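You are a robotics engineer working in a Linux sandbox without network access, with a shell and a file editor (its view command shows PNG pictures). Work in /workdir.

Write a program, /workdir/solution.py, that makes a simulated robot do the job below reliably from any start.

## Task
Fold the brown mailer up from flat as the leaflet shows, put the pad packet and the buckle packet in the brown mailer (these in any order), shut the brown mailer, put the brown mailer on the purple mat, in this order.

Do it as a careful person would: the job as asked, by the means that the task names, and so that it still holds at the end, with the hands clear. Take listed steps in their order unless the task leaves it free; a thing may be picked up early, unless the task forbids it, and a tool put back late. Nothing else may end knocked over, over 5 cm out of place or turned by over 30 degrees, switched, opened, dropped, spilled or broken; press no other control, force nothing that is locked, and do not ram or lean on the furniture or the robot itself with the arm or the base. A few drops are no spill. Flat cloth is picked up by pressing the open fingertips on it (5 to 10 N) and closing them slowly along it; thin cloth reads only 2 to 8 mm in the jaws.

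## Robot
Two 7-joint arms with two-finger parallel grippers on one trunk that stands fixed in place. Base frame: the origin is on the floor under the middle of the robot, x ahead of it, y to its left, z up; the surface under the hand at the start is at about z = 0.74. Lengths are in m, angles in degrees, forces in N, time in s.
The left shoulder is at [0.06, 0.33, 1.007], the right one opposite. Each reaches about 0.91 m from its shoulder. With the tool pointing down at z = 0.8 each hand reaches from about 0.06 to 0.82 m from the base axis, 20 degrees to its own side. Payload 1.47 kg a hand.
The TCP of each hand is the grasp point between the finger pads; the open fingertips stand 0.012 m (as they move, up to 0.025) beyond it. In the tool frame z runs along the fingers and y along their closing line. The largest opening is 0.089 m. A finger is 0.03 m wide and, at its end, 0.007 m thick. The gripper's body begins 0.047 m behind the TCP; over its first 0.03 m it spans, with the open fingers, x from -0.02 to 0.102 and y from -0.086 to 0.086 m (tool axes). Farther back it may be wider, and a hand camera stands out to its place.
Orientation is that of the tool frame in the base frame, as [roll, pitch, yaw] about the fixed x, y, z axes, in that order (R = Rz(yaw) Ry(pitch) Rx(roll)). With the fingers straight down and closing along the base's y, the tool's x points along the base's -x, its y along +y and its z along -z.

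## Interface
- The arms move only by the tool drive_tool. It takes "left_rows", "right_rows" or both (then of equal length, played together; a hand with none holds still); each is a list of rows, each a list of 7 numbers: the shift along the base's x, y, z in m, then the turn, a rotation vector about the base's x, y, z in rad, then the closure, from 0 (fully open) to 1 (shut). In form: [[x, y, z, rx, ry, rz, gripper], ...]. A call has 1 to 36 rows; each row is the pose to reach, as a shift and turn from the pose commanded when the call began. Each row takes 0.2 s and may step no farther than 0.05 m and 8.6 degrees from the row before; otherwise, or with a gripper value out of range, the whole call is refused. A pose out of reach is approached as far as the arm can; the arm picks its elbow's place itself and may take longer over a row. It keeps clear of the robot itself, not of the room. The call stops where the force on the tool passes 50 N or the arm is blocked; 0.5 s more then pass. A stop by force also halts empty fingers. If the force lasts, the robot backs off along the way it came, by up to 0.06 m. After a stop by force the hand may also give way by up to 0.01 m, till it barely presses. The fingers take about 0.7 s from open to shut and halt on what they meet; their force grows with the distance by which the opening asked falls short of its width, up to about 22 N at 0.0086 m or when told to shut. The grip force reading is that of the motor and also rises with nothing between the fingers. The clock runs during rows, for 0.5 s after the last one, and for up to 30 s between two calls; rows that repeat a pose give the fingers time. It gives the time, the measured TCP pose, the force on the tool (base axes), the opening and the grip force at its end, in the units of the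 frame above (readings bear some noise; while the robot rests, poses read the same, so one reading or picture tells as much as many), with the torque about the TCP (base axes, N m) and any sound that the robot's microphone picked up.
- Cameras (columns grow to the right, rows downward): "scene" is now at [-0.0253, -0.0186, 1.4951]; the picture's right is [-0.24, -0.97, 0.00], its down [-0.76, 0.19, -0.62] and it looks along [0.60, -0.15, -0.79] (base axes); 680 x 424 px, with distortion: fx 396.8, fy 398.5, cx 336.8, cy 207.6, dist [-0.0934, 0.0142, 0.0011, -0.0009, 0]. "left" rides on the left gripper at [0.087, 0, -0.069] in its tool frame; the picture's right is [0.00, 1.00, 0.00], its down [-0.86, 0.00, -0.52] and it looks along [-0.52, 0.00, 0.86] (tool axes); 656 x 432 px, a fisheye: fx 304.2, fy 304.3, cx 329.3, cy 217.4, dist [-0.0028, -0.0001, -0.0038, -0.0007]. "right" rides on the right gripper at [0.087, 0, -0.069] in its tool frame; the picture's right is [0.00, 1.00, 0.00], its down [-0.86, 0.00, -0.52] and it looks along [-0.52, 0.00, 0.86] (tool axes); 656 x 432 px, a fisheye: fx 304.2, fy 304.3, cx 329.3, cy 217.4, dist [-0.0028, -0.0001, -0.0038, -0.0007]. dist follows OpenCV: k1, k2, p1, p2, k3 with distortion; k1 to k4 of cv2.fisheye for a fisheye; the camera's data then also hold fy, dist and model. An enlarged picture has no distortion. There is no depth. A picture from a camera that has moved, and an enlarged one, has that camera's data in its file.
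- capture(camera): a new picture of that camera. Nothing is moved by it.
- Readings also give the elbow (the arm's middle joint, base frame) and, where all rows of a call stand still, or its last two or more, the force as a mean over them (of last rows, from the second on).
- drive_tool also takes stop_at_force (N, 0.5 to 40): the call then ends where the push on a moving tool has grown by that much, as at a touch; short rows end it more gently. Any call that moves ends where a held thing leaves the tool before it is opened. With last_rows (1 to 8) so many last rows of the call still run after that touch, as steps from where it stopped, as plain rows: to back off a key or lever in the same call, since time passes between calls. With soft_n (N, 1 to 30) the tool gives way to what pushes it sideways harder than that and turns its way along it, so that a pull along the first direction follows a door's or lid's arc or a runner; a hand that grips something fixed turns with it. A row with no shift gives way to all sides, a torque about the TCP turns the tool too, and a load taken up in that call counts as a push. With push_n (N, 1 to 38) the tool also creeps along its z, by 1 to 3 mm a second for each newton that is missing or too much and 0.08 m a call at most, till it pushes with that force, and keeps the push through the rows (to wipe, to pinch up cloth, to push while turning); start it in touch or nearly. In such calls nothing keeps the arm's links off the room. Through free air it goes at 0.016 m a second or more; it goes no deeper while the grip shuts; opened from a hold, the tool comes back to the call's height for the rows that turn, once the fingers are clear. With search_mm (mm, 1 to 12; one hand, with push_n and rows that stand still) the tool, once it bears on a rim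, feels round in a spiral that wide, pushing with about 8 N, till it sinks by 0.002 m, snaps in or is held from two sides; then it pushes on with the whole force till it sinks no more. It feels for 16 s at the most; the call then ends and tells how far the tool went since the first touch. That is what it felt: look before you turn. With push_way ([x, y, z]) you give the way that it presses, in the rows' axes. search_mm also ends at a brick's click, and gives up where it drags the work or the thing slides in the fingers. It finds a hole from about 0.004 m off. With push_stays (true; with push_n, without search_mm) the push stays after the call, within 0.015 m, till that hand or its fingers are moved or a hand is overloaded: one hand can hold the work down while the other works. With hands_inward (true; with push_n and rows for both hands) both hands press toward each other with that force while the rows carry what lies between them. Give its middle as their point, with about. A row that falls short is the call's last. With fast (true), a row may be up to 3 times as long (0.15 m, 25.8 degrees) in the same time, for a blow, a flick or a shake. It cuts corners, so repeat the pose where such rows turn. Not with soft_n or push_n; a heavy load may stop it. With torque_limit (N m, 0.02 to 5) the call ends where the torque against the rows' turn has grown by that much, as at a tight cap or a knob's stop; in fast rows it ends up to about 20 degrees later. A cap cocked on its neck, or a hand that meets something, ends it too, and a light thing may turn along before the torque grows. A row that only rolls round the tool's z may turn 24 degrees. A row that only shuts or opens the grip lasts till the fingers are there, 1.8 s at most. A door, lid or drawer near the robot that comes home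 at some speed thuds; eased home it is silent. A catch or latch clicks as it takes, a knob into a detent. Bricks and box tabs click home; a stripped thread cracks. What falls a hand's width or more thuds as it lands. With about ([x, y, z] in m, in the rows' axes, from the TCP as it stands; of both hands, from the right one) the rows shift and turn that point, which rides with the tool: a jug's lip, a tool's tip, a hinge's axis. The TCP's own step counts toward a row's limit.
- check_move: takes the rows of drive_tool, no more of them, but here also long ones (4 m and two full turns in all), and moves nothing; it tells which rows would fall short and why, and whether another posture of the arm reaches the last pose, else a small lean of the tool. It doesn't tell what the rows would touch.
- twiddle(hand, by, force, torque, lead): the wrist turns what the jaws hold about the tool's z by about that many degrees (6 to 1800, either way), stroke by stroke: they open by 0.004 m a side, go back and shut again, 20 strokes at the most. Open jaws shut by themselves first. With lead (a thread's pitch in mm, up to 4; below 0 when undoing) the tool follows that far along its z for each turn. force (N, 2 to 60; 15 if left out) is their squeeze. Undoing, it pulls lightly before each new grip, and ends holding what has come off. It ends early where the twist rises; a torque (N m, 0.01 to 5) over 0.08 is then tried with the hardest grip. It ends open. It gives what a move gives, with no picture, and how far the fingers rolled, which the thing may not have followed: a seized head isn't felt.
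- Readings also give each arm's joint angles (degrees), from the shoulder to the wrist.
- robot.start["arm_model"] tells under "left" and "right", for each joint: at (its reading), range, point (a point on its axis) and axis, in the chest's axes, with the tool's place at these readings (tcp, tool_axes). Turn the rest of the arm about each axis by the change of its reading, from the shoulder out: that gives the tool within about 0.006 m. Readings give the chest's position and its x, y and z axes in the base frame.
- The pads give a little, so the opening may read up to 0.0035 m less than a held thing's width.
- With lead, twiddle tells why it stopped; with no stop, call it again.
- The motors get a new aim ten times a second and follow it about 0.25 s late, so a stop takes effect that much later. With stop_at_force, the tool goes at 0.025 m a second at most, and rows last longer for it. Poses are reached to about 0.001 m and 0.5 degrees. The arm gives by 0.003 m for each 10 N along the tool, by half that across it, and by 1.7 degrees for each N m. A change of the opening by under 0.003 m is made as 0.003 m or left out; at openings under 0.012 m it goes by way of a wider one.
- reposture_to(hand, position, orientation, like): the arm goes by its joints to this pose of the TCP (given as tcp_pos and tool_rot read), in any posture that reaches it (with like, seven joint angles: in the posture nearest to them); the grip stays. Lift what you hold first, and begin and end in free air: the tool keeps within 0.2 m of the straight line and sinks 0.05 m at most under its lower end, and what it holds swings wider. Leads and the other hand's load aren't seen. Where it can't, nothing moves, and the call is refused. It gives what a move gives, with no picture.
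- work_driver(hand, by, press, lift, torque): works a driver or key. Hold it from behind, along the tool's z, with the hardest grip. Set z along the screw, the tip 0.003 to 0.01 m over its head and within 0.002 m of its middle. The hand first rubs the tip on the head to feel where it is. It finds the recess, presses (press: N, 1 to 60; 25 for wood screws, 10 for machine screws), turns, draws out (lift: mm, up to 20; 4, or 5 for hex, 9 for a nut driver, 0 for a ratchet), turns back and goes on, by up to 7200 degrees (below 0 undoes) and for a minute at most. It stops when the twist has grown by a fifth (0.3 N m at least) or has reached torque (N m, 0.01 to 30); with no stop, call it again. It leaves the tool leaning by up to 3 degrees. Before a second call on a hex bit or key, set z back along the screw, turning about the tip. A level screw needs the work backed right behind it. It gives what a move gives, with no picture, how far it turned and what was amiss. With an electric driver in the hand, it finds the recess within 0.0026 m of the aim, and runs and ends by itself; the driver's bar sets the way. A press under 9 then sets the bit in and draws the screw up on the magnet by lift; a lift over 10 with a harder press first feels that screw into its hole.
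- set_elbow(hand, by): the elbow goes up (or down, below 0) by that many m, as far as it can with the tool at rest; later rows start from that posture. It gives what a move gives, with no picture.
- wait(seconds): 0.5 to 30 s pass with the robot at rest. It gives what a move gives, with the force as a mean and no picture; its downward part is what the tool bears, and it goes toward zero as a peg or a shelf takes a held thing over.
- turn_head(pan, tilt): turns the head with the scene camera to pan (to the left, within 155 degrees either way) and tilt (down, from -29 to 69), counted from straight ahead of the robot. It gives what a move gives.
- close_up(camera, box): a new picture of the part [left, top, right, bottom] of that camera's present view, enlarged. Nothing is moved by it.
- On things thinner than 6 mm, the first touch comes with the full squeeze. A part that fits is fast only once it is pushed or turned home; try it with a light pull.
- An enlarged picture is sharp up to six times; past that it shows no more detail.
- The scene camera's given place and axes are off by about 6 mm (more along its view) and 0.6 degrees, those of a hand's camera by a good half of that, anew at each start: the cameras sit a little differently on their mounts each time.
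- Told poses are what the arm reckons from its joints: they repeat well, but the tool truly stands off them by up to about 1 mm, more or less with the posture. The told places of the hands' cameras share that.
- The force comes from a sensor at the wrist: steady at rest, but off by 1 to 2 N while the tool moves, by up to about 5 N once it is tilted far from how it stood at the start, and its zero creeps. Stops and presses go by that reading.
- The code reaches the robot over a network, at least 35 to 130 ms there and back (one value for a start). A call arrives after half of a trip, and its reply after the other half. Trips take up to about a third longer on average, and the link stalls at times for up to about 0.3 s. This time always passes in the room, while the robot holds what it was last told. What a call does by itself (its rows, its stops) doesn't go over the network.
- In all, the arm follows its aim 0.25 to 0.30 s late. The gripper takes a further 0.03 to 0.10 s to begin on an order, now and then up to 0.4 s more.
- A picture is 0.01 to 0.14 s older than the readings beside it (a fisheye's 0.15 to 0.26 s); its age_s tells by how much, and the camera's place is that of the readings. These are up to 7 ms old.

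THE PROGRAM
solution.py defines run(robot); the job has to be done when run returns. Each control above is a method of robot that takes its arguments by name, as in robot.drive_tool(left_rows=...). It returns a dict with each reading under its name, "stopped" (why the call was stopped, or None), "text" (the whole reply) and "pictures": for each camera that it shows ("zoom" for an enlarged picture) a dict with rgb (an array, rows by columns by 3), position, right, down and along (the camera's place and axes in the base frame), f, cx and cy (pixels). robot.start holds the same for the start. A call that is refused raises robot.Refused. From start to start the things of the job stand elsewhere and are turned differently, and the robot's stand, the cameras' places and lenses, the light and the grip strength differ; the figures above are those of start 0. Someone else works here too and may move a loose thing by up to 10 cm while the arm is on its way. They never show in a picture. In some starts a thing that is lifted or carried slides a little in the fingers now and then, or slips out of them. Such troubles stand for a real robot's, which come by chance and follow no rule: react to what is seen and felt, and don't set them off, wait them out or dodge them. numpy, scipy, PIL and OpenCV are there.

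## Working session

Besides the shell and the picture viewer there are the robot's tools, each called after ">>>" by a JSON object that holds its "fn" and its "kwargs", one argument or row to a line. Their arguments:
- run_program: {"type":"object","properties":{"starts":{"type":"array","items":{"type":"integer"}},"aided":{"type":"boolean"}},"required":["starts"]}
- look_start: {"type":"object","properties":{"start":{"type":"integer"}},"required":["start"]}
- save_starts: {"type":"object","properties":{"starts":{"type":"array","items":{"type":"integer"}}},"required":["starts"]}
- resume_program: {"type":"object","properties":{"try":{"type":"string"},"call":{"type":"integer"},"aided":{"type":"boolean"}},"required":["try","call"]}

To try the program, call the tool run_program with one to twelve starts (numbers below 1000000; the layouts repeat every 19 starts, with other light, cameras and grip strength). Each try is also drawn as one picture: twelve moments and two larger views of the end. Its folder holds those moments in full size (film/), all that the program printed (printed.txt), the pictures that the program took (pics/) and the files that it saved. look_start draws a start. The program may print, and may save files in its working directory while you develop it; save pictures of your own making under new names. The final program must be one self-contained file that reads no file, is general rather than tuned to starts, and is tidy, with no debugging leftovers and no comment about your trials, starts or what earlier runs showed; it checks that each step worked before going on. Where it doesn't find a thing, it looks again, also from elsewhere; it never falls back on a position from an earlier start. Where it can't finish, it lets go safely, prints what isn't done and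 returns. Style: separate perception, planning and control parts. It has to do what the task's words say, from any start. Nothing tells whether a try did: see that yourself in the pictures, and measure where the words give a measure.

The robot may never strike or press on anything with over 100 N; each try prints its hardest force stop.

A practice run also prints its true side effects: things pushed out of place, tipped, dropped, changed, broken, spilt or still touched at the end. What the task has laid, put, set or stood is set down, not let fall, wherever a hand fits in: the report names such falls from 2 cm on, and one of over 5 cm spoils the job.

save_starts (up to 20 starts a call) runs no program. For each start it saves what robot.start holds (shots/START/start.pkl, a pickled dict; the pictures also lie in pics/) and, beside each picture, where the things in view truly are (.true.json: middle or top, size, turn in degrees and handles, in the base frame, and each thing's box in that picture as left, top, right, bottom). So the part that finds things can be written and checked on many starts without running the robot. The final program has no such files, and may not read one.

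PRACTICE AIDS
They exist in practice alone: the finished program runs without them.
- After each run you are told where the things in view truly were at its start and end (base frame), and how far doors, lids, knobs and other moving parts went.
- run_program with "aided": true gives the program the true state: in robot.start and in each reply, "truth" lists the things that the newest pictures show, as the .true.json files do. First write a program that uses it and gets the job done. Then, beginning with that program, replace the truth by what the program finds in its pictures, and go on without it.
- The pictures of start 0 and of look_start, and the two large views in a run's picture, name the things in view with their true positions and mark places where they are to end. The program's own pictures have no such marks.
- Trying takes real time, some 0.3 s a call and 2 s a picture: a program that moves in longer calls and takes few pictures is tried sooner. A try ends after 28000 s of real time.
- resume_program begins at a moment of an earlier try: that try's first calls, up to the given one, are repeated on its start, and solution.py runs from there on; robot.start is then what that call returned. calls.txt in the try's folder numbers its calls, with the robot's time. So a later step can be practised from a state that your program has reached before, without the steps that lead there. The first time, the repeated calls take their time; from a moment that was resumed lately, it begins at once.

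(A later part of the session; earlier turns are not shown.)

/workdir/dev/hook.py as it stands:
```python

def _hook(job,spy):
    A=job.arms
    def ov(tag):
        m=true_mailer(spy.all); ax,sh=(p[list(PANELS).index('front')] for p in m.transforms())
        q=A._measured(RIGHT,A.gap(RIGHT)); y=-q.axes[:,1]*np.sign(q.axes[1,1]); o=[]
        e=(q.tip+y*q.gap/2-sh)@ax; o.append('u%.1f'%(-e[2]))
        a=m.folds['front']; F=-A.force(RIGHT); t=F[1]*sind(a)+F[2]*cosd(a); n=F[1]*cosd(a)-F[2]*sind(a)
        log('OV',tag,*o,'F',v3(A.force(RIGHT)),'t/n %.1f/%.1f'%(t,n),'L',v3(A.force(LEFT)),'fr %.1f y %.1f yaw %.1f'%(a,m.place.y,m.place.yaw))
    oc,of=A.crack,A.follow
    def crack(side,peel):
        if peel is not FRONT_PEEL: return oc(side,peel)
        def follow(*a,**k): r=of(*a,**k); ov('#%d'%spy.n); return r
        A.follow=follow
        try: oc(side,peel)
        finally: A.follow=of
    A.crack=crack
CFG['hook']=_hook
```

>>> {"fn": "run_program", "kwargs": {
  "starts": [141,122,103,160,161,169],
  "aided": true
}}

```text
start 141: the program ran to its end; ended at 231 s after 110 calls; force stops 0; side effects: none; picture: runs/087_start141/film.png
truly, at the start (base frame, m): brown mailer middle [0.43, -0.156, 0.742], turned -60.0 degrees; pad packet middle [0.345, 0.15, 0.748], turned 4.0 degrees; brown mailer inside top [0.434, -0.154, 0.743], turned -60.0 degrees; buckle packet middle [0.55, 0.197, 0.748], turned -36.0 degrees; purple mat top [0.47, -0.45, 0.742], turned -90.0 degrees; brown mailer right front ear middle [0.416, -0.288, 0.742], turned to -0.0 degrees (shut 90.0, open 0.0); brown mailer right wall top middle [0.505, -0.285, 0.743], turned to 0.0 degrees (shut 90.0, open 0.0); brown mailer right outer wall middle [0.489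, -0.257, 0.742], turned to 1.1 degrees (shut 90.0, open 0.0); brown mailer right inner wall middle [0.52, -0.311, 0.743], turned to 0.0 degrees (shut 90.0, open 0.0); brown mailer left lid wing middle [0.518, 0.008, 0.742], turned to 0.0 degrees (shut 90.0, open 0.0); brown mailer left back ear middle [0.444, -0.023, 0.742], turned to 0.0 degrees (shut 90.0, open 0.0); brown mailer front wall middle [0.361, -0.196, 0.742], turned to -0.0 degrees (shut 90.0, open 0.0); brown mailer left inner wall middle [0.34, 0.0, 0.742], turned to 0.0 degrees (shut 90.0, open 0.0); brown mailer right back ear middle [0.552, -0.209, 0.742], turned to -0.0 degrees (shut 90.0, open 0.0); brown mailer left wall top middle [0.355, -0.027, 0.742], turned to 0.0 degrees (shut 90.0, open 0.0); brown mailer left outer wall middle [0.371, -0.055, 0.742], turned to 0.0 degrees (shut 90.0, open 0.0)
truly, at the end (base frame, m): brown mailer middle [0.386, 0.001, 0.742], turned -88.0 degrees; pad packet middle [0.448, 0.3, 0.748], turned 4.0 degrees; brown mailer inside top [0.39, 0.001, 0.743], turned -88.0 degrees; buckle packet middle [0.583, 0.33, 0.748], turned -36.0 degrees; purple mat top [0.47, -0.45, 0.742], turned -90.0 degrees; brown mailer right inner wall middle [0.392, -0.179, 0.742], turned to 0.3 degrees (shut 90.0, open 0.0); brown mailer left inner wall middle [0.381, 0.181, 0.742], turned to -0.0 degrees (shut 90.0, open 0.0); brown mailer right front ear middle [0.326, -0.105, 0.769], turned to -33.8 degrees (shut 90.0, open 0.0); brown mailer right wall top middle [0.391, -0.148, 0.742], turned to 0.3 degrees (shut 90.0, open 0.0); brown mailer left front ear middle [0.319, 0.102, 0.769], turned to -33.8 degrees (shut 90.0, open 0.0); brown mailer left wall top middle [0.382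, 0.15, 0.742], turned to 0.0 degrees (shut 90.0, open 0.0); brown mailer right outer wall middle [0.39, -0.116, 0.742], turned to 0.1 degrees (shut 90.0, open 0.0); brown mailer left outer wall middle [0.383, 0.118, 0.742], turned to 0.0 degrees (shut 90.0, open 0.0); brown mailer left back ear middle [0.462, 0.111, 0.742], turned to 0.0 degrees (shut 90.0, open 0.0); brown mailer right back ear middle [0.468, -0.104, 0.742], turned to 0.1 degrees (shut 90.0, open 0.0); brown mailer front wall middle [0.335, -0.001, 0.77], turned to 90.4 degrees (shut 90.0, open 0.0)
truly, parts that move: brown mailer right front ear turns from 90 (shut) to 0 (open) degrees: -0 at the start, -65.9 to -0 on the way, -33.8 at the end; brown mailer right wall top turns from 90 (shut) to 0 (open) degrees: 0 at the start, 0 to 0.5 on the way, 0.3 at the end; brown mailer right outer wall turns from 90 (shut) to 0 (open) degrees: 1.1 at the start, -0 to 1.1 on the way, 0.1 at the end; brown mailer right inner wall turns from 90 (shut) to 0 (open) degrees: 0 at the start, 0 to 0.3 on the way, 0.3 at the end; brown mailer left lid wing turns from 90 (shut) to 0 (open) degrees: 0 at the start, 0 to 0 on the way, 0 at the end; brown mailer left back ear turns from 90 (shut) to 0 (open) degrees: 0 at the start, 0 to 0 on the way, 0 at the end; brown mailer front wall turns from 90 (shut) to 0 (open) degrees: -0 at the start, -0 to 157.2 on the way, 90.4 at the end; brown mailer left inner wall turns from 90 (shut) to 0 (open) degrees: 0 at the start, 0 to 0 on the way, -0 at the end

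start 122: the program ran to its end; ended at 228 s after 110 calls; force stops 0; side effects: none; picture: runs/087_start122/film.png
truly, at the start (base frame, m): brown mailer middle [0.43, -0.156, 0.742], turned -60.0 degrees; pad packet middle [0.345, 0.15, 0.748], turned 4.0 degrees; brown mailer inside top [0.434, -0.154, 0.743], turned -60.0 degrees; buckle packet middle [0.55, 0.197, 0.748], turned -36.0 degrees; purple mat top [0.47, -0.45, 0.742], turned -90.0 degrees; brown mailer right front ear middle [0.416, -0.288, 0.742], turned to -0.0 degrees (shut 90.0, open 0.0); brown mailer front wall middle [0.361, -0.196, 0.742], turned to -0.0 degrees (shut 90.0, open 0.0); brown mailer left inner wall middle [0.34, 0.0, 0.742], turned to 0.0 degrees (shut 90.0, open 0.0); brown mailer right outer wall middle [0.489, -0.257, 0.742], turned to 1.1 degrees (shut 90.0, open 0.0); brown mailer left wall top middle [0.355, -0.027, 0.742], turned to 0.0 degrees (shut 90.0, open 0.0); brown mailer right wall top middle [0.505, -0.285, 0.743], turned to 0.0 degrees (shut 90.0, open 0.0); brown mailer left back ear middle [0.444, -0.024, 0.742], turned to 0.0 degrees (shut 90.0, open 0.0); brown mailer right inner wall middle [0.52, -0.311, 0.743], turned to 0.0 degrees (shut 90.0, open 0.0); brown mailer left outer wall middle [0.371, -0.055, 0.742], turned to 0.0 degrees (shut 90.0, open 0.0); brown mailer left lid wing middle [0.518, 0.008, 0.742], turned to 0.0 degrees (shut 90.0, open 0.0); brown mailer left front ear middle [0.308, -0.102, 0.742], turned to 0.0 degrees (shut 90.0, open 0.0)
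truly, at the end (base frame, m): brown mailer middle [0.388, 0.001, 0.742], turned -88.0 degrees; pad packet middle [0.448, 0.3, 0.748], turned 4.0 degrees; brown mailer inside top [0.392, 0.001, 0.743], turned -88.0 degrees; buckle packet middle [0.582, 0.33, 0.748], turned -36.0 degrees; purple mat top [0.47, -0.45, 0.742], turned -90.0 degrees; brown mailer right inner wall middle [0.394, -0.179, 0.743], turned to 0.9 degrees (shut 90.0, open 0.0); brown mailer left inner wall middle [0.381, 0.18, 0.742], turned to -0.0 degrees (shut 90.0, open 0.0); brown mailer right front ear middle [0.327, -0.105, 0.769], turned to -35.6 degrees (shut 90.0, open 0.0); brown mailer right wall top middle [0.393, -0.148, 0.742], turned to 0.6 degrees (shut 90.0, open 0.0); brown mailer left front ear middle [0.32, 0.101, 0.769], turned to -35.6 degrees (shut 90.0, open 0.0); brown mailer left wall top middle [0.383, 0.149, 0.742], turned to 0.0 degrees (shut 90.0, open 0.0); brown mailer right outer wall middle [0.392, -0.116, 0.742], turned to 0.1 degrees (shut 90.0, open 0.0); brown mailer left outer wall middle [0.384, 0.117, 0.742], turned to 0.0 degrees (shut 90.0, open 0.0); brown mailer left back ear middle [0.462, 0.11, 0.742], turned to 0.0 degrees (shut 90.0, open 0.0); brown mailer right back ear middle [0.47, -0.104, 0.742], turned to 0.1 degrees (shut 90.0, open 0.0); brown mailer front wall middle [0.336, -0.001, 0.77], turned to 90.8 degrees (shut 90.0, open 0.0)
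truly, parts that move: brown mailer right front ear turns from 90 (shut) to 0 (open) degrees: -0 at the start, -67.4 to -0 on the way, -35.6 at the end; brown mailer front wall turns from 90 (shut) to 0 (open) degrees: -0 at the start, -0 to 157.7 on the way, 90.8 at the end; brown mailer left inner wall turns from 90 (shut) to 0 (open) degrees: 0 at the start, 0 to 0 on the way, -0 at the end; brown mailer right outer wall turns from 90 (shut) to 0 (open) degrees: 1.1 at the start, 0 to 1.1 on the way, 0.1 at the end; brown mailer left wall top turns from 90 (shut) to 0 (open) degrees: 0 at the start, 0 to 0.1 on the way, 0 at the end; brown mailer right wall top turns from 90 (shut) to 0 (open) degrees: 0 at the start, 0 to 1.2 on the way, 0.6 at the end; brown mailer left back ear turns from 90 (shut) to 0 (open) degrees: 0 at the start, 0 to 0 on the way, 0 at the end; brown mailer right inner wall turns from 90 (shut) to 0 (open) degrees: 0 at the start, 0 to 1 on the way, 0.9 at the end

start 103: the program ran to its end; ended at 232 s after 110 calls; force stops 0; side effects: none; picture: runs/087_start103/film.png
truly, at the start (base frame, m): brown mailer middle [0.43, -0.156, 0.742], turned -60.0 degrees; pad packet middle [0.345, 0.15, 0.748], turned 4.0 degrees; brown mailer inside top [0.434, -0.154, 0.743], turned -60.0 degrees; buckle packet middle [0.55, 0.197, 0.748], turned -36.0 degrees; purple mat top [0.47, -0.45, 0.742], turned -90.0 degrees; brown mailer left lid wing middle [0.518, 0.008, 0.742], turned to 0.0 degrees (shut 90.0, open 0.0); brown mailer left back ear middle [0.444, -0.024, 0.742], turned to 0.0 degrees (shut 90.0, open 0.0); brown mailer left inner wall middle [0.34, 0.0, 0.742], turned to 0.0 degrees (shut 90.0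, open 0.0); brown mailer left wall top middle [0.355, -0.027, 0.742], turned to 0.0 degrees (shut 90.0, open 0.0); brown mailer left outer wall middle [0.371, -0.055, 0.742], turned to 0.0 degrees (shut 90.0, open 0.0); brown mailer right front ear middle [0.416, -0.288, 0.742], turned to -0.0 degrees (shut 90.0, open 0.0); brown mailer front wall middle [0.361, -0.196, 0.742], turned to -0.0 degrees (shut 90.0, open 0.0); brown mailer right outer wall middle [0.489, -0.257, 0.742], turned to 1.1 degrees (shut 90.0, open 0.0); brown mailer lid middle [0.567, -0.076, 0.742], turned to -0.0 degrees (shut 90.0, open 0.0); brown mailer right wall top middle [0.505, -0.285, 0.743], turned to 0.0 degrees (shut 90.0, open 0.0); brown mailer back wall middle [0.499, -0.116, 0.742], turned to -0.0 degrees (shut 90.0, open 0.0)
truly, at the end (base frame, m): brown mailer middle [0.389, 0.001, 0.742], turned -88.0 degrees; pad packet middle [0.449, 0.302, 0.748], turned 4.0 degrees; brown mailer inside top [0.393, 0.001, 0.743], turned -88.0 degrees; buckle packet middle [0.584, 0.332, 0.748], turned -37.0 degrees; purple mat top [0.47, -0.45, 0.742], turned -90.0 degrees; brown mailer right inner wall middle [0.395, -0.179, 0.743], turned to 0.9 degrees (shut 90.0, open 0.0); brown mailer left inner wall middle [0.383, 0.18, 0.742], turned to -0.0 degrees (shut 90.0, open 0.0); brown mailer right front ear middle [0.329, -0.105, 0.769], turned to -33.4 degrees (shut 90.0, open 0.0); brown mailer right wall top middle [0.394, -0.148, 0.742], turned to 0.5 degrees (shut 90.0, open 0.0); brown mailer left front ear middle [0.322, 0.102, 0.769], turned to -33.4 degrees (shut 90.0, open 0.0); brown mailer left wall top middle [0.384, 0.149, 0.742], turned to 0.0 degrees (shut 90.0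, open 0.0); brown mailer right outer wall middle [0.393, -0.116, 0.742], turned to 0.2 degrees (shut 90.0, open 0.0); brown mailer left outer wall middle [0.385, 0.118, 0.742], turned to 0.0 degrees (shut 90.0, open 0.0); brown mailer left back ear middle [0.464, 0.111, 0.742], turned to 0.0 degrees (shut 90.0, open 0.0); brown mailer right back ear middle [0.471, -0.104, 0.742], turned to 0.1 degrees (shut 90.0, open 0.0); brown mailer front wall middle [0.337, -0.001, 0.77], turned to 90.3 degrees (shut 90.0, open 0.0)
truly, parts that move: brown mailer left lid wing turns from 90 (shut) to 0 (open) degrees: 0 at the start, 0 to 0 on the way, 0 at the end; brown mailer left back ear turns from 90 (shut) to 0 (open) degrees: 0 at the start, 0 to 0.1 on the way, 0 at the end; brown mailer left inner wall turns from 90 (shut) to 0 (open) degrees: 0 at the start, 0 to 0 on the way, -0 at the end; brown mailer left wall top turns from 90 (shut) to 0 (open) degrees: 0 at the start, 0 to 0 on the way, 0 at the end; brown mailer left outer wall turns from 90 (shut) to 0 (open) degrees: 0 at the start, 0 to 0 on the way, 0 at the end; brown mailer right front ear turns from 90 (shut) to 0 (open) degrees: -0 at the start, -66 to 0.1 on the way, -33.4 at the end; brown mailer front wall turns from 90 (shut) to 0 (open) degrees: -0 at the start, -0 to 157.3 on the way, 90.3 at the end; brown mailer right outer wall turns from 90 (shut) to 0 (open) degrees: 1.1 at the start, 0 to 1.1 on the way, 0.2 at the end

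start 160: the program ran to its end; ended at 226 s after 110 calls; force stops 0; side effects: none; picture: runs/087_start160/film.png
truly, at the start (base frame, m): brown mailer middle [0.43, -0.156, 0.742], turned -60.0 degrees; pad packet middle [0.345, 0.15, 0.748], turned 4.0 degrees; brown mailer inside top [0.434, -0.154, 0.743], turned -60.0 degrees; buckle packet middle [0.55, 0.197, 0.748], turned -36.0 degrees; purple mat top [0.47, -0.45, 0.742], turned -90.0 degrees; brown mailer left inner wall middle [0.34, 0.0, 0.742], turned to 0.0 degrees (shut 90.0, open 0.0); brown mailer left wall top middle [0.355, -0.027, 0.742], turned to 0.0 degrees (shut 90.0, open 0.0); brown mailer left back ear middle [0.444, -0.024, 0.742], turned to 0.0 degrees (shut 90.0, open 0.0); brown mailer left outer wall middle [0.371, -0.055, 0.742], turned to 0.0 degrees (shut 90.0, open 0.0); brown mailer right front ear middle [0.416, -0.288, 0.742], turned to -0.0 degrees (shut 90.0, open 0.0); brown mailer left lid wing middle [0.518, 0.008, 0.742], turned to 0.0 degrees (shut 90.0, open 0.0); brown mailer front wall middle [0.361, -0.196, 0.742], turned to -0.0 degrees (shut 90.0, open 0.0); brown mailer right outer wall middle [0.489, -0.257, 0.742], turned to 1.1 degrees (shut 90.0, open 0.0); brown mailer right wall top middle [0.505, -0.285, 0.743], turned to 0.0 degrees (shut 90.0, open 0.0); brown mailer left front ear middle [0.308, -0.102, 0.742], turned to 0.0 degrees (shut 90.0, open 0.0); brown mailer right inner wall middle [0.52, -0.311, 0.743], turned to 0.0 degrees (shut 90.0, open 0.0)
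truly, at the end (base frame, m): brown mailer middle [0.386, 0.0, 0.742], turned -88.0 degrees; pad packet middle [0.468, 0.287, 0.748], turned 4.0 degrees; brown mailer inside top [0.39, 0.0, 0.743], turned -88.0 degrees; buckle packet middle [0.59, 0.332, 0.748], turned -37.0 degrees; purple mat top [0.47, -0.45, 0.742], turned -90.0 degrees; brown mailer right inner wall middle [0.392, -0.179, 0.742], turned to 0.4 degrees (shut 90.0, open 0.0); brown mailer left inner wall middle [0.38, 0.18, 0.742], turned to -0.0 degrees (shut 90.0, open 0.0); brown mailer right front ear middle [0.326, -0.105, 0.769], turned to -35.0 degrees (shut 90.0, open 0.0); brown mailer right wall top middle [0.391, -0.148, 0.742], turned to 0.4 degrees (shut 90.0, open 0.0); brown mailer left front ear middle [0.319, 0.101, 0.769], turned to -35.0 degrees (shut 90.0, open 0.0); brown mailer left wall top middle [0.381, 0.149, 0.742], turned to 0.0 degrees (shut 90.0, open 0.0); brown mailer right outer wall middle [0.39, -0.117, 0.742], turned to 0.1 degrees (shut 90.0, open 0.0); brown mailer left outer wall middle [0.382, 0.117, 0.742], turned to 0.0 degrees (shut 90.0, open 0.0); brown mailer left back ear middle [0.461, 0.11, 0.742], turned to 0.0 degrees (shut 90.0, open 0.0); brown mailer right back ear middle [0.468, -0.104, 0.742], turned to 0.1 degrees (shut 90.0, open 0.0); brown mailer front wall middle [0.335, -0.001, 0.77], turned to 90.8 degrees (shut 90.0, open 0.0)
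truly, parts that move: brown mailer left inner wall turns from 90 (shut) to 0 (open) degrees: 0 at the start, 0 to 0 on the way, -0 at the end; brown mailer left wall top turns from 90 (shut) to 0 (open) degrees: 0 at the start, 0 to 0.1 on the way, 0 at the end; brown mailer left back ear turns from 90 (shut) to 0 (open) degrees: 0 at the start, 0 to 0.1 on the way, 0 at the end; brown mailer left outer wall turns from 90 (shut) to 0 (open) degrees: 0 at the start, 0 to 0 on the way, 0 at the end; brown mailer right front ear turns from 90 (shut) to 0 (open) degrees: -0 at the start, -68 to -0 on the way, -35 at the end; brown mailer left lid wing turns from 90 (shut) to 0 (open) degrees: 0 at the start, 0 to 0 on the way, 0 at the end; brown mailer front wall turns from 90 (shut) to 0 (open) degrees: -0 at the start, -0 to 157.9 on the way, 90.8 at the end; brown mailer right outer wall turns from 90 (shut) to 0 (open) degrees: 1.1 at the start, 0 to 1.1 on the way, 0.1 at the end

start 161: the program ran to its end; ended at 195 s after 87 calls; force stops 0; side effects: none; picture: runs/087_start161/film.png
truly, at the start (base frame, m): brown mailer middle [0.458, -0.076, 0.741], turned -19.0 degrees; pad packet middle [0.355, 0.307, 0.748], turned 22.0 degrees; brown mailer inside top [0.46, -0.072, 0.743], turned -19.0 degrees; buckle packet middle [0.64, 0.28, 0.748], turned 134.0 degrees; purple mat top [0.47, -0.35, 0.742], turned -90.0 degrees; brown mailer front wall middle [0.432, -0.151, 0.741], turned to 0.0 degrees (shut 90.0, open 0.0); brown mailer right front ear middle [0.534, -0.186, 0.741], turned to -0.0 degrees (shut 90.0, open 0.0); brown mailer left front ear middle [0.331, -0.115, 0.741], turned to -0.0 degrees (shut 90.0, open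 0.0); brown mailer right outer wall middle [0.569, -0.115, 0.741], turned to -0.0 degrees (shut 90.0, open 0.0); brown mailer left outer wall middle [0.348, -0.038, 0.741], turned to -0.0 degrees (shut 90.0, open 0.0); brown mailer right wall top middle [0.599, -0.125, 0.741], turned to -0.0 degrees (shut 90.0, open 0.0); brown mailer back wall middle [0.485, 0.0, 0.741], turned to -0.0 degrees (shut 90.0, open 0.0); brown mailer left wall top middle [0.318, -0.027, 0.741], turned to -0.0 degrees (shut 90.0, open 0.0); brown mailer left lid wing middle [0.418, 0.106, 0.741], turned to 0.0 degrees (shut 90.0, open 0.0); brown mailer right inner wall middle [0.628, -0.135, 0.741], turned to -0.0 degrees (shut 90.0, open 0.0); brown mailer right back ear middle [0.586, -0.037, 0.741], turned to 0.0 degrees (shut 90.0, open 0.0)
truly, at the end (base frame, m): brown mailer middle [0.388, 0.0, 0.742], turned -87.0 degrees; pad packet middle [0.355, 0.307, 0.748], turned 22.0 degrees; brown mailer inside top [0.392, 0.001, 0.743], turned -87.0 degrees; buckle packet middle [0.64, 0.28, 0.748], turned 134.0 degrees; purple mat top [0.47, -0.35, 0.742], turned -90.0 degrees; brown mailer right inner wall middle [0.397, -0.179, 0.742], turned to 0.0 degrees (shut 90.0, open 0.0); brown mailer left inner wall middle [0.38, 0.18, 0.742], turned to -0.0 degrees (shut 90.0, open 0.0); brown mailer right front ear middle [0.33, -0.106, 0.769], turned to -31.6 degrees (shut 90.0, open 0.0); brown mailer right wall top middle [0.395, -0.148, 0.742], turned to -0.0 degrees (shut 90.0, open 0.0); brown mailer left wall top middle [0.382, 0.149, 0.742], turned to -0.0 degrees (shut 90.0, open 0.0); brown mailer left front ear middle [0.32, 0.101, 0.769], turned to -31.6 degrees (shut 90.0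, open 0.0); brown mailer right outer wall middle [0.394, -0.117, 0.742], turned to 0.2 degrees (shut 90.0, open 0.0); brown mailer left outer wall middle [0.383, 0.117, 0.742], turned to 0.0 degrees (shut 90.0, open 0.0); brown mailer left back ear middle [0.462, 0.111, 0.742], turned to 0.0 degrees (shut 90.0, open 0.0); brown mailer right back ear middle [0.472, -0.103, 0.742], turned to 0.1 degrees (shut 90.0, open 0.0); brown mailer front wall middle [0.337, -0.002, 0.77], turned to 89.9 degrees (shut 90.0, open 0.0)
truly, parts that move: brown mailer front wall turns from 90 (shut) to 0 (open) degrees: 0 at the start, 0 to 157.1 on the way, 89.9 at the end; brown mailer right front ear turns from 90 (shut) to 0 (open) degrees: -0 at the start, -65.1 to -0 on the way, -31.6 at the end; brown mailer left front ear turns from 90 (shut) to 0 (open) degrees: -0 at the start, -65.1 to -0 on the way, -31.6 at the end; brown mailer right outer wall turns from 90 (shut) to 0 (open) degrees: -0 at the start, -0 to 0.2 on the way, 0.2 at the end; brown mailer left outer wall turns from 90 (shut) to 0 (open) degrees: -0 at the start, -0 to -0 on the way, 0 at the end; brown mailer right wall top turns from 90 (shut) to 0 (open) degrees: -0 at the start, -0 to -0 on the way, -0 at the end; brown mailer back wall turns from 90 (shut) to 0 (open) degrees: -0 at the start, -0 to 0.1 on the way, 0 at the end; brown mailer left wall top turns from 90 (shut) to 0 (open) degrees: -0 at the start, -0 to -0 on the way, -0 at the end

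start 169: the program ran to its end; ended at 207 s after 96 calls; force stops 0; side effects: none; picture: runs/087_start169/film.png
truly, at the start (base frame, m): brown mailer middle [0.422, 0.023, 0.741], turned -113.0 degrees; pad packet middle [0.326, 0.305, 0.748], turned 27.0 degrees; brown mailer inside top [0.426, 0.021, 0.743], turned -113.0 degrees; buckle packet middle [0.641, 0.149, 0.748], turned -164.0 degrees; purple mat top [0.47, -0.4, 0.742], turned -90.0 degrees; brown mailer right inner wall middle [0.352, -0.143, 0.741], turned to -0.0 degrees (shut 90.0, open 0.0); brown mailer right back ear middle [0.453, -0.106, 0.741], turned to 0.0 degrees (shut 90.0, open 0.0); brown mailer right wall top middle [0.364, -0.114, 0.741], turned to -0.0 degrees (shut 90.0, open 0.0); brown mailer right outer wall middle [0.376, -0.085, 0.741], turned to -0.0 degrees (shut 90.0, open 0.0); brown mailer right lid wing middle [0.53, -0.129, 0.741], turned to 0.0 degrees (shut 90.0, open 0.0); brown mailer left front ear middle [0.391, 0.152, 0.741], turned to -0.0 degrees (shut 90.0, open 0.0); brown mailer left wall top middle [0.48, 0.16, 0.741], turned to -0.0 degrees (shut 90.0, open 0.0); brown mailer left outer wall middle [0.467, 0.131, 0.741], turned to -0.0 degrees (shut 90.0, open 0.0); brown mailer left inner wall middle [0.492, 0.189, 0.741], turned to -0.0 degrees (shut 90.0, open 0.0); brown mailer right front ear middle [0.308, -0.045, 0.741], turned to -0.0 degrees (shut 90.0, open 0.0); brown mailer back wall middle [0.496, -0.008, 0.741], turned to -0.0 degrees (shut 90.0, open 0.0)
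truly, at the end (base frame, m): brown mailer middle [0.419, 0.003, 0.742], turned -91.0 degrees; pad packet middle [0.326, 0.305, 0.748], turned 27.0 degrees; brown mailer inside top [0.423, 0.003, 0.743], turned -91.0 degrees; buckle packet middle [0.625, 0.256, 0.748], turned -165.0 degrees; purple mat top [0.47, -0.4, 0.742], turned -90.0 degrees; brown mailer right inner wall middle [0.417, -0.177, 0.742], turned to -0.0 degrees (shut 90.0, open 0.0); brown mailer left inner wall middle [0.422, 0.183, 0.742], turned to 0.0 degrees (shut 90.0, open 0.0); brown mailer right front ear middle [0.357, -0.102, 0.768], turned to -21.0 degrees (shut 90.0, open 0.0); brown mailer left front ear middle [0.36, 0.11, 0.768], turned to -21.0 degrees (shut 90.0, open 0.0); brown mailer right wall top middle [0.417, -0.146, 0.742], turned to -0.0 degrees (shut 90.0, open 0.0); brown mailer left wall top middle [0.421, 0.152, 0.742], turned to -0.0 degrees (shut 90.0, open 0.0); brown mailer right outer wall middle [0.418, -0.114, 0.742], turned to 0.1 degrees (shut 90.0, open 0.0); brown mailer left outer wall middle [0.421, 0.12, 0.742], turned to 0.1 degrees (shut 90.0, open 0.0); brown mailer right back ear middle [0.496, -0.105, 0.742], turned to 0.1 degrees (shut 90.0, open 0.0); brown mailer left back ear middle [0.499, 0.109, 0.742], turned to 0.0 degrees (shut 90.0, open 0.0); brown mailer front wall middle [0.366, 0.004, 0.77], turned to 87.3 degrees (shut 90.0, open 0.0)
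truly, parts that move: brown mailer right inner wall turns from 90 (shut) to 0 (open) degrees: -0 at the start, -0 to -0 on the way, -0 at the end; brown mailer right back ear turns from 90 (shut) to 0 (open) degrees: 0 at the start, 0 to 0.1 on the way, 0.1 at the end; brown mailer right wall top turns from 90 (shut) to 0 (open) degrees: -0 at the start, -0 to -0 on the way, -0 at the end; brown mailer right outer wall turns from 90 (shut) to 0 (open) degrees: -0 at the start, -0 to 0.1 on the way, 0.1 at the end; brown mailer right lid wing turns from 90 (shut) to 0 (open) degrees: 0 at the start, 0 to 0 on the way, 0 at the end; brown mailer left front ear turns from 90 (shut) to 0 (open) degrees: -0 at the start, -44 to -0 on the way, -21 at the end; brown mailer left wall top turns from 90 (shut) to 0 (open) degrees: -0 at the start, -0 to -0 on the way, -0 at the end; brown mailer left outer wall turns from 90 (shut) to 0 (open) degrees: -0 at the start, -0 to 0.2 on the way, 0.1 at the end
```

```bash
cd /workdir; for d in runs/087*; do echo == $d; grep -h "HITCH\| find " $d/log.txt | cut -c1-70 | sed 's/ err.*//' | tr '\n' ';'; echo; grep "^OV" $d/log.txt | awk '{printf "%s|%s|fr%s|y%s  ", $3,$7,$11,$13} END{print ""}';  grep -m1 "^OV" $d/log.txt | cut -d' ' -f8,9; done
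```

```text
== runs/087_start103
  #5 find 161.4,436.0,29.9;  #23 find 156.4,431.9,30.2;  #60 find -0.9,390.6,1.1;  #61 find -0.9,390.6,1.1;
u-8.1|0.1/-0.1|fr0.0|y388.6  u-1.0|-8.1/15.2|fr-0.0|y388.6  u-0.3|-8.6/11.9|fr0.8|y389.2  u1.5|-8.4/12.7|fr2.6|y389.6  u1.5|2.2/10.3|fr8.9|y389.6  u1.4|4.7/12.6|fr16.6|y390.0  u1.4|4.8/12.6|fr24.7|y390.2  u1.5|4.7/15.9|fr33.2|y390.2  u6.2|-0.2/-0.1|fr13.6|y390.2  
L 1.0,6.8,23.5
== runs/087_start122
  #5 find 162.7,430.0,30.2;  #23 find 155.6,430.0,30.0;  #60 find -1.8,387.5,0.9;  #61 find -1.8,387.6,0.9;
u-8.5|0.3/0.4|fr0.0|y387.2  u-0.8|-6.9/13.6|fr-0.0|y386.8  u-0.0|-7.3/11.5|fr0.8|y387.2  u2.3|-7.0/12.6|fr3.1|y387.6  u2.3|2.7/11.4|fr9.4|y387.6  u2.3|4.4/12.0|fr16.7|y388.2  u1.9|4.6/14.2|fr24.8|y388.2  u2.1|4.0/14.2|fr34.4|y388.4  u7.8|-0.1/-0.2|fr14.7|y388.2  
L 0.5,6.8,24.0
== runs/087_start141
  #6 find 147.0,433.4,30.5;  #24 find 155.9,430.4,29.9;  #61 find -1.7,388.0,0.9;  #62 find -1.7,388.0,0.9;
u-8.2|-0.1/-0.2|fr0.0|y386.8  u-0.6|-7.0/15.4|fr-0.0|y386.8  u0.3|-7.6/11.9|fr1.0|y387.0  u2.8|-6.9/12.6|fr3.5|y387.4  u2.8|3.0/11.4|fr10.1|y387.4  u2.5|4.7/11.7|fr18.0|y387.6  u2.4|4.9/14.1|fr26.3|y387.8  u2.1|4.6/13.7|fr35.0|y387.8  u7.3|0.1/-0.1|fr14.7|y387.8  
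L 1.5,7.1,22.8
== runs/087_start160
  #5 find 148.7,433.3,29.8;  #23 find 154.5,430.1,29.8;  #61 find -2.8,387.6,1.0;  #62 find -2.8,387.6,1.0;
u-8.4|-0.2/0.3|fr0.0|y386.8  u-0.5|-7.3/14.9|fr-0.0|y386.8  u0.6|-6.0/11.6|fr1.1|y386.8  u3.0|-6.0/13.4|fr3.5|y387.4  u3.0|2.4/11.2|fr10.9|y387.4  u2.8|4.6/12.4|fr17.9|y387.6  u2.6|4.9/13.9|fr26.8|y387.8  u2.3|4.5/14.0|fr36.0|y387.8  u8.2|-0.0/0.3|fr15.7|y387.8  
L -0.4,6.9,24.7
== runs/087_start161
  #5 find 63.8,446.6,71.1;  #23 find 75.7,459.3,70.7;  #37 find -1.2,390.1,1.6;  #38 find -1.2,390.1,1.6;
u-8.7|0.2/-0.2|fr0.1|y388.4  u-0.6|-7.6/14.1|fr0.0|y388.4  u-0.1|-7.4/10.9|fr0.5|y388.6  u1.5|-8.4/13.3|fr2.3|y389.4  u1.6|2.2/11.8|fr8.8|y389.4  u1.5|4.2/13.1|fr15.9|y389.6  u1.3|4.6/13.7|fr24.3|y389.8  u1.2|4.7/16.1|fr32.9|y390.0  u6.5|-0.1/0.3|fr13.3|y389.8  
L 0.4,6.1,22.2
== runs/087_start169
  #5 find -30.7,437.4,-22.7;  #23 find -23.9,421.8,-23.1;  #46 find -3.4,420.6,-1.8;  #47 find -3.5,420.7,-1.8;
u-8.1|-0.1/-0.3|fr0.1|y419.6  u-0.9|-8.6/11.9|fr-0.0|y419.6  u-0.6|-9.7/11.9|fr0.2|y419.8  u0.4|-9.6/12.9|fr1.1|y420.2  u0.0|2.2/11.2|fr6.6|y420.2  u0.1|4.0/13.2|fr13.0|y420.6  u-0.0|4.8/14.1|fr21.2|y420.8  u-0.4|4.5/16.7|fr29.3|y420.8  u4.2|-0.3/-0.2|fr11.8|y420.8  
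L 1.5,6.5,23.3
```

```bash
cd /workdir && mv dev/hook.py dev/hook_ov.py && rm -rf src_086 && cp -r src src_087 && ./mk final && wc -l solution.py && (python3 -m pyflakes solution.py 2>/dev/null; true) && tail -5 solution.py && grep -n "open(\|pickle\|truth\|CFG" solution.py
```

```text
2153 solution.py
        print(f"Stopped: {trouble}. Not done: {', '.join(what for what, _ in job.steps)}.")
        try:
            job.withdraw(fully=True)
        except (Hitch, robot.Refused) as trouble:
            print(f"The hands could not be taken clear: {trouble}.")
```

>>> {"fn": "run_program", "kwargs": {
  "starts": [172,173,174,175,176,177,178,179,180,181,182,183]
}}

```text
start 172: the program ran to its end; ended at 848 s after 429 calls; force stops 0; side effects: none; picture: runs/088_start172/film.png
truly, at the start (base frame, m): brown mailer middle [0.477, -0.129, 0.741], turned -97.0 degrees; pad packet middle [0.698, 0.091, 0.748], turned 61.0 degrees; brown mailer inside top [0.481, -0.129, 0.743], turned -97.0 degrees; buckle packet middle [0.773, 0.2, 0.748], turned 101.0 degrees; purple mat top [0.57, -0.45, 0.742], turned -90.0 degrees; lamp box middle [0.46, 0.671, 0.761], turned -3.0 degrees; header sign middle [0.64, 0.695, 0.785], turned 0.0 degrees; pad box middle [0.46, 0.759, 0.756], turned -2.0 degrees; brown mailer right front ear middle [0.385, -0.225, 0.741], turned to -0.0 degrees (shut 90.0, open 0.0); brown mailer right outer wall middle [0.462, -0.245, 0.741], turned to -0.0 degrees (shut 90.0, open 0.0); brown mailer right wall top middle [0.458, -0.276, 0.741], turned to -0.0 degrees (shut 90.0, open 0.0); brown mailer right inner wall middle [0.454, -0.307, 0.741], turned to -0.0 degrees (shut 90.0, open 0.0); brown mailer front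 wall middle [0.398, -0.119, 0.741], turned to 0.0 degrees (shut 90.0, open 0.0); brown mailer right back ear middle [0.541, -0.245, 0.741], turned to 0.0 degrees (shut 90.0, open 0.0); brown mailer back wall middle [0.556, -0.139, 0.741], turned to -0.0 degrees (shut 90.0, open 0.0); brown mailer left front ear middle [0.413, -0.012, 0.741], turned to -0.0 degrees (shut 90.0, open 0.0)
truly, at the end (base frame, m): brown mailer middle [0.568, -0.449, 0.743], turned -89.0 degrees; pad packet middle [0.57, -0.421, 0.753], turned 1.0 degrees; brown mailer front wall middle [0.516, -0.45, 0.772], turned to 89.3 degrees (shut 90.0, open 0.0); brown mailer tuck flap middle [0.519, -0.45, 0.771], turned to 88.3 degrees (shut 90.0, open 0.0); brown mailer lid middle [0.569, -0.449, 0.798], turned to 91.3 degrees (shut 90.0, open 0.0); brown mailer left wall top middle [0.567, -0.364, 0.8], turned to 92.4 degrees (shut 90.0, open 0.0); brown mailer left front ear middle [0.537, -0.365, 0.771], turned to 89.7 degrees (shut 90.0, open 0.0); brown mailer right wall top middle [0.57, -0.534, 0.8], turned to 92.9 degrees (shut 90.0, open 0.0); brown mailer right front ear middle [0.54, -0.535, 0.771], turned to 89.4 degrees (shut 90.0, open 0.0); brown mailer left lid wing middle [0.568, -0.372, 0.778], turned to 88.9 degrees (shut 90.0, open 0.0); brown mailer left inner wall middle [0.567, -0.368, 0.773], turned to 86.9 degrees (shut 90.0, open 0.0); brown mailer left outer wall middle [0.567, -0.361, 0.772], turned to 89.5 degrees (shut 90.0, open 0.0); brown mailer right lid wing middle [0.57, -0.526, 0.778], turned to 89.0 degrees (shut 90.0, open 0.0); brown mailer right inner wall middle [0.569, -0.53, 0.772], turned to 86.3 degrees (shut 90.0, open 0.0); brown mailer right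 outer wall middle [0.57, -0.538, 0.772], turned to 89.5 degrees (shut 90.0, open 0.0); brown mailer back wall middle [0.619, -0.448, 0.772], turned to 91.1 degrees (shut 90.0, open 0.0)
truly, parts that move: brown mailer right front ear turns from 90 (shut) to 0 (open) degrees: -0 at the start, -48.7 to 160 on the way, 89.4 at the end; brown mailer right outer wall turns from 90 (shut) to 0 (open) degrees: -0 at the start, -0 to 90.5 on the way, 89.5 at the end; brown mailer right wall top turns from 90 (shut) to 0 (open) degrees: -0 at the start, -0 to 94.4 on the way, 92.9 at the end; brown mailer right inner wall turns from 90 (shut) to 0 (open) degrees: -0 at the start, -0 to 110 on the way, 86.3 at the end; brown mailer front wall turns from 90 (shut) to 0 (open) degrees: 0 at the start, -0.1 to 152.1 on the way, 89.3 at the end; brown mailer right back ear turns from 90 (shut) to 0 (open) degrees: 0 at the start, -71 to 156.1 on the way, 89.5 at the end; brown mailer back wall turns from 90 (shut) to 0 (open) degrees: -0 at the start, -0 to 160.7 on the way, 91.1 at the end; brown mailer left front ear turns from 90 (shut) to 0 (open) degrees: -0 at the start, -48.7 to 161.5 on the way, 89.7 at the end

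start 173: the program ran to its end; ended at 831 s after 419 calls; force stops 0; side effects: none; picture: runs/088_start173/film.png
truly, at the start (base frame, m): brown mailer middle [0.537, 0.06, 0.741], turned -57.0 degrees; pad packet middle [0.519, 0.338, 0.748], turned -155.0 degrees; brown mailer inside top [0.541, 0.062, 0.743], turned -57.0 degrees; buckle packet middle [0.717, 0.36, 0.748], turned 37.0 degrees; purple mat top [0.62, -0.3, 0.742], turned -90.0 degrees; brown mailer right front ear middle [0.531, -0.073, 0.741], turned to -0.0 degrees (shut 90.0, open 0.0); brown mailer front wall middle [0.471, 0.016, 0.741], turned to 0.0 degrees (shut 90.0, open 0.0); brown mailer right outer wall middle [0.602, -0.038, 0.741], turned to -0.0 degrees (shut 90.0, open 0.0); brown mailer right wall top middle [0.619, -0.065, 0.741], turned to -0.0 degrees (shut 90.0, open 0.0); brown mailer right inner wall middle [0.636, -0.09, 0.741], turned to -0.0 degrees (shut 90.0, open 0.0); brown mailer left front ear middle [0.413, 0.106, 0.741], turned to -0.0 degrees (shut 90.0, open 0.0); brown mailer right back ear middle [0.662, 0.013, 0.741], turned to 0.0 degrees (shut 90.0, open 0.0); brown mailer back wall middle [0.604, 0.104, 0.741], turned to -0.0 degrees (shut 90.0, open 0.0); brown mailer left outer wall middle [0.473, 0.157, 0.741], turned to -0.0 degrees (shut 90.0, open 0.0); lamp box middle [0.51, 0.821, 0.761], turned -3.0 degrees; brown mailer left wall top middle [0.456, 0.184, 0.741], turned to -0.0 degrees (shut 90.0, open 0.0)
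truly, at the end (base frame, m): brown mailer middle [0.62, -0.3, 0.743], turned -89.0 degrees; pad packet middle [0.624, -0.274, 0.753], turned 1.0 degrees; brown mailer right front ear middle [0.591, -0.385, 0.771], turned to 89.6 degrees (shut 90.0, open 0.0); brown mailer right wall top middle [0.621, -0.385, 0.8], turned to 92.4 degrees (shut 90.0, open 0.0); brown mailer front wall middle [0.568, -0.3, 0.772], turned to 89.3 degrees (shut 90.0, open 0.0); brown mailer tuck flap middle [0.571, -0.3, 0.771], turned to 88.4 degrees (shut 90.0, open 0.0); brown mailer right lid wing middle [0.622, -0.377, 0.778], turned to 88.9 degrees (shut 90.0, open 0.0); brown mailer right outer wall middle [0.621, -0.389, 0.772], turned to 89.5 degrees (shut 90.0, open 0.0); brown mailer right inner wall middle [0.621, -0.381, 0.773], turned to 86.8 degrees (shut 90.0, open 0.0); brown mailer lid middle [0.62, -0.3, 0.798], turned to 91.2 degrees (shut 90.0, open 0.0); brown mailer left front ear middle [0.59, -0.215, 0.771], turned to 89.5 degrees (shut 90.0, open 0.0); brown mailer left wall top middle [0.619, -0.215, 0.8], turned to 92.8 degrees (shut 90.0, open 0.0); brown mailer left lid wing middle [0.62, -0.223, 0.778], turned to 90.3 degrees (shut 90.0, open 0.0); brown mailer left inner wall middle [0.619, -0.219, 0.772], turned to 86.5 degrees (shut 90.0, open 0.0); brown mailer back wall middle [0.671, -0.3, 0.772], turned to 91.2 degrees (shut 90.0, open 0.0); brown mailer left outer wall middle [0.619, -0.211, 0.772], turned to 89.5 degrees (shut 90.0, open 0.0)
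truly, parts that move: brown mailer right front ear turns from 90 (shut) to 0 (open) degrees: -0 at the start, -56.7 to 159.2 on the way, 89.6 at the end; brown mailer front wall turns from 90 (shut) to 0 (open) degrees: 0 at the start, -1.1 to 154.4 on the way, 89.3 at the end; brown mailer right outer wall turns from 90 (shut) to 0 (open) degrees: -0 at the start, -0 to 90.7 on the way, 89.5 at the end; brown mailer right wall top turns from 90 (shut) to 0 (open) degrees: -0 at the start, -0 to 94.2 on the way, 92.4 at the end; brown mailer right inner wall turns from 90 (shut) to 0 (open) degrees: -0 at the start, -0 to 109.7 on the way, 86.8 at the end; brown mailer left front ear turns from 90 (shut) to 0 (open) degrees: -0 at the start, -56.7 to 158 on the way, 89.5 at the end; brown mailer right back ear turns from 90 (shut) to 0 (open) degrees: 0 at the start, -49.5 to 154.9 on the way, 89.4 at the end; brown mailer back wall turns from 90 (shut) to 0 (open) degrees: -0 at the start, -0 to 154.7 on the way, 91.2 at the end

start 174: the program ran to its end; ended at 803 s after 402 calls; force stops 0; side effects: none; picture: runs/088_start174/film.png
truly, at the start (base frame, m): brown mailer middle [0.482, -0.086, 0.742], turned -94.0 degrees; pad packet middle [0.478, 0.319, 0.748], turned -126.0 degrees; brown mailer inside top [0.486, -0.086, 0.743], turned -94.0 degrees; buckle packet middle [0.668, 0.158, 0.748], turned -56.0 degrees; purple mat top [0.57, -0.4, 0.742], turned -90.0 degrees; brown mailer right inner wall middle [0.469, -0.265, 0.743], turned to 0.0 degrees (shut 90.0, open 0.0); lamp box middle [0.46, 0.721, 0.761], turned -3.0 degrees; brown mailer right wall top middle [0.471, -0.234, 0.743], turned to 0.1 degrees (shut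 90.0, open 0.0); brown mailer right outer wall middle [0.473, -0.202, 0.742], turned to 1.0 degrees (shut 90.0, open 0.0); brown mailer right back ear middle [0.552, -0.198, 0.742], turned to -0.0 degrees (shut 90.0, open 0.0); brown mailer right front ear middle [0.395, -0.187, 0.742], turned to -0.0 degrees (shut 90.0, open 0.0); pad box middle [0.46, 0.809, 0.756], turned -2.0 degrees; brown mailer right lid wing middle [0.633, -0.194, 0.742], turned to 0.0 degrees (shut 90.0, open 0.0); header sign middle [0.64, 0.745, 0.785], turned 0.0 degrees; brown mailer back wall middle [0.561, -0.091, 0.742], turned to -0.0 degrees (shut 90.0, open 0.0); brown mailer front wall middle [0.402, -0.08, 0.742], turned to 0.0 degrees (shut 90.0, open 0.0)
truly, at the end (base frame, m): brown mailer middle [0.569, -0.401, 0.743], turned -90.0 degrees; pad packet middle [0.572, -0.375, 0.753], turned -180.0 degrees; brown mailer front wall middle [0.517, -0.401, 0.772], turned to 89.3 degrees (shut 90.0, open 0.0); brown mailer tuck flap middle [0.52, -0.401, 0.771], turned to 88.3 degrees (shut 90.0, open 0.0); brown mailer lid middle [0.569, -0.401, 0.798], turned to 91.2 degrees (shut 90.0, open 0.0); brown mailer right wall top middle [0.569, -0.486, 0.8], turned to 92.2 degrees (shut 90.0, open 0.0); brown mailer right front ear middle [0.54, -0.486, 0.771], turned to 89.5 degrees (shut 90.0, open 0.0); brown mailer left wall top middle [0.568, -0.316, 0.8], turned to 92.4 degrees (shut 90.0, open 0.0); brown mailer right lid wing middle [0.57, -0.479, 0.778], turned to 88.9 degrees (shut 90.0, open 0.0); brown mailer left front ear middle [0.539, -0.316, 0.771], turned to 89.6 degrees (shut 90.0, open 0.0); brown mailer right inner wall middle [0.569, -0.483, 0.773], turned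 to 87.1 degrees (shut 90.0, open 0.0); brown mailer right outer wall middle [0.569, -0.49, 0.772], turned to 89.5 degrees (shut 90.0, open 0.0); brown mailer left lid wing middle [0.569, -0.324, 0.778], turned to 88.9 degrees (shut 90.0, open 0.0); brown mailer left inner wall middle [0.568, -0.32, 0.773], turned to 86.9 degrees (shut 90.0, open 0.0); brown mailer left outer wall middle [0.568, -0.313, 0.772], turned to 89.5 degrees (shut 90.0, open 0.0); brown mailer back wall middle [0.62, -0.401, 0.772], turned to 91.1 degrees (shut 90.0, open 0.0)
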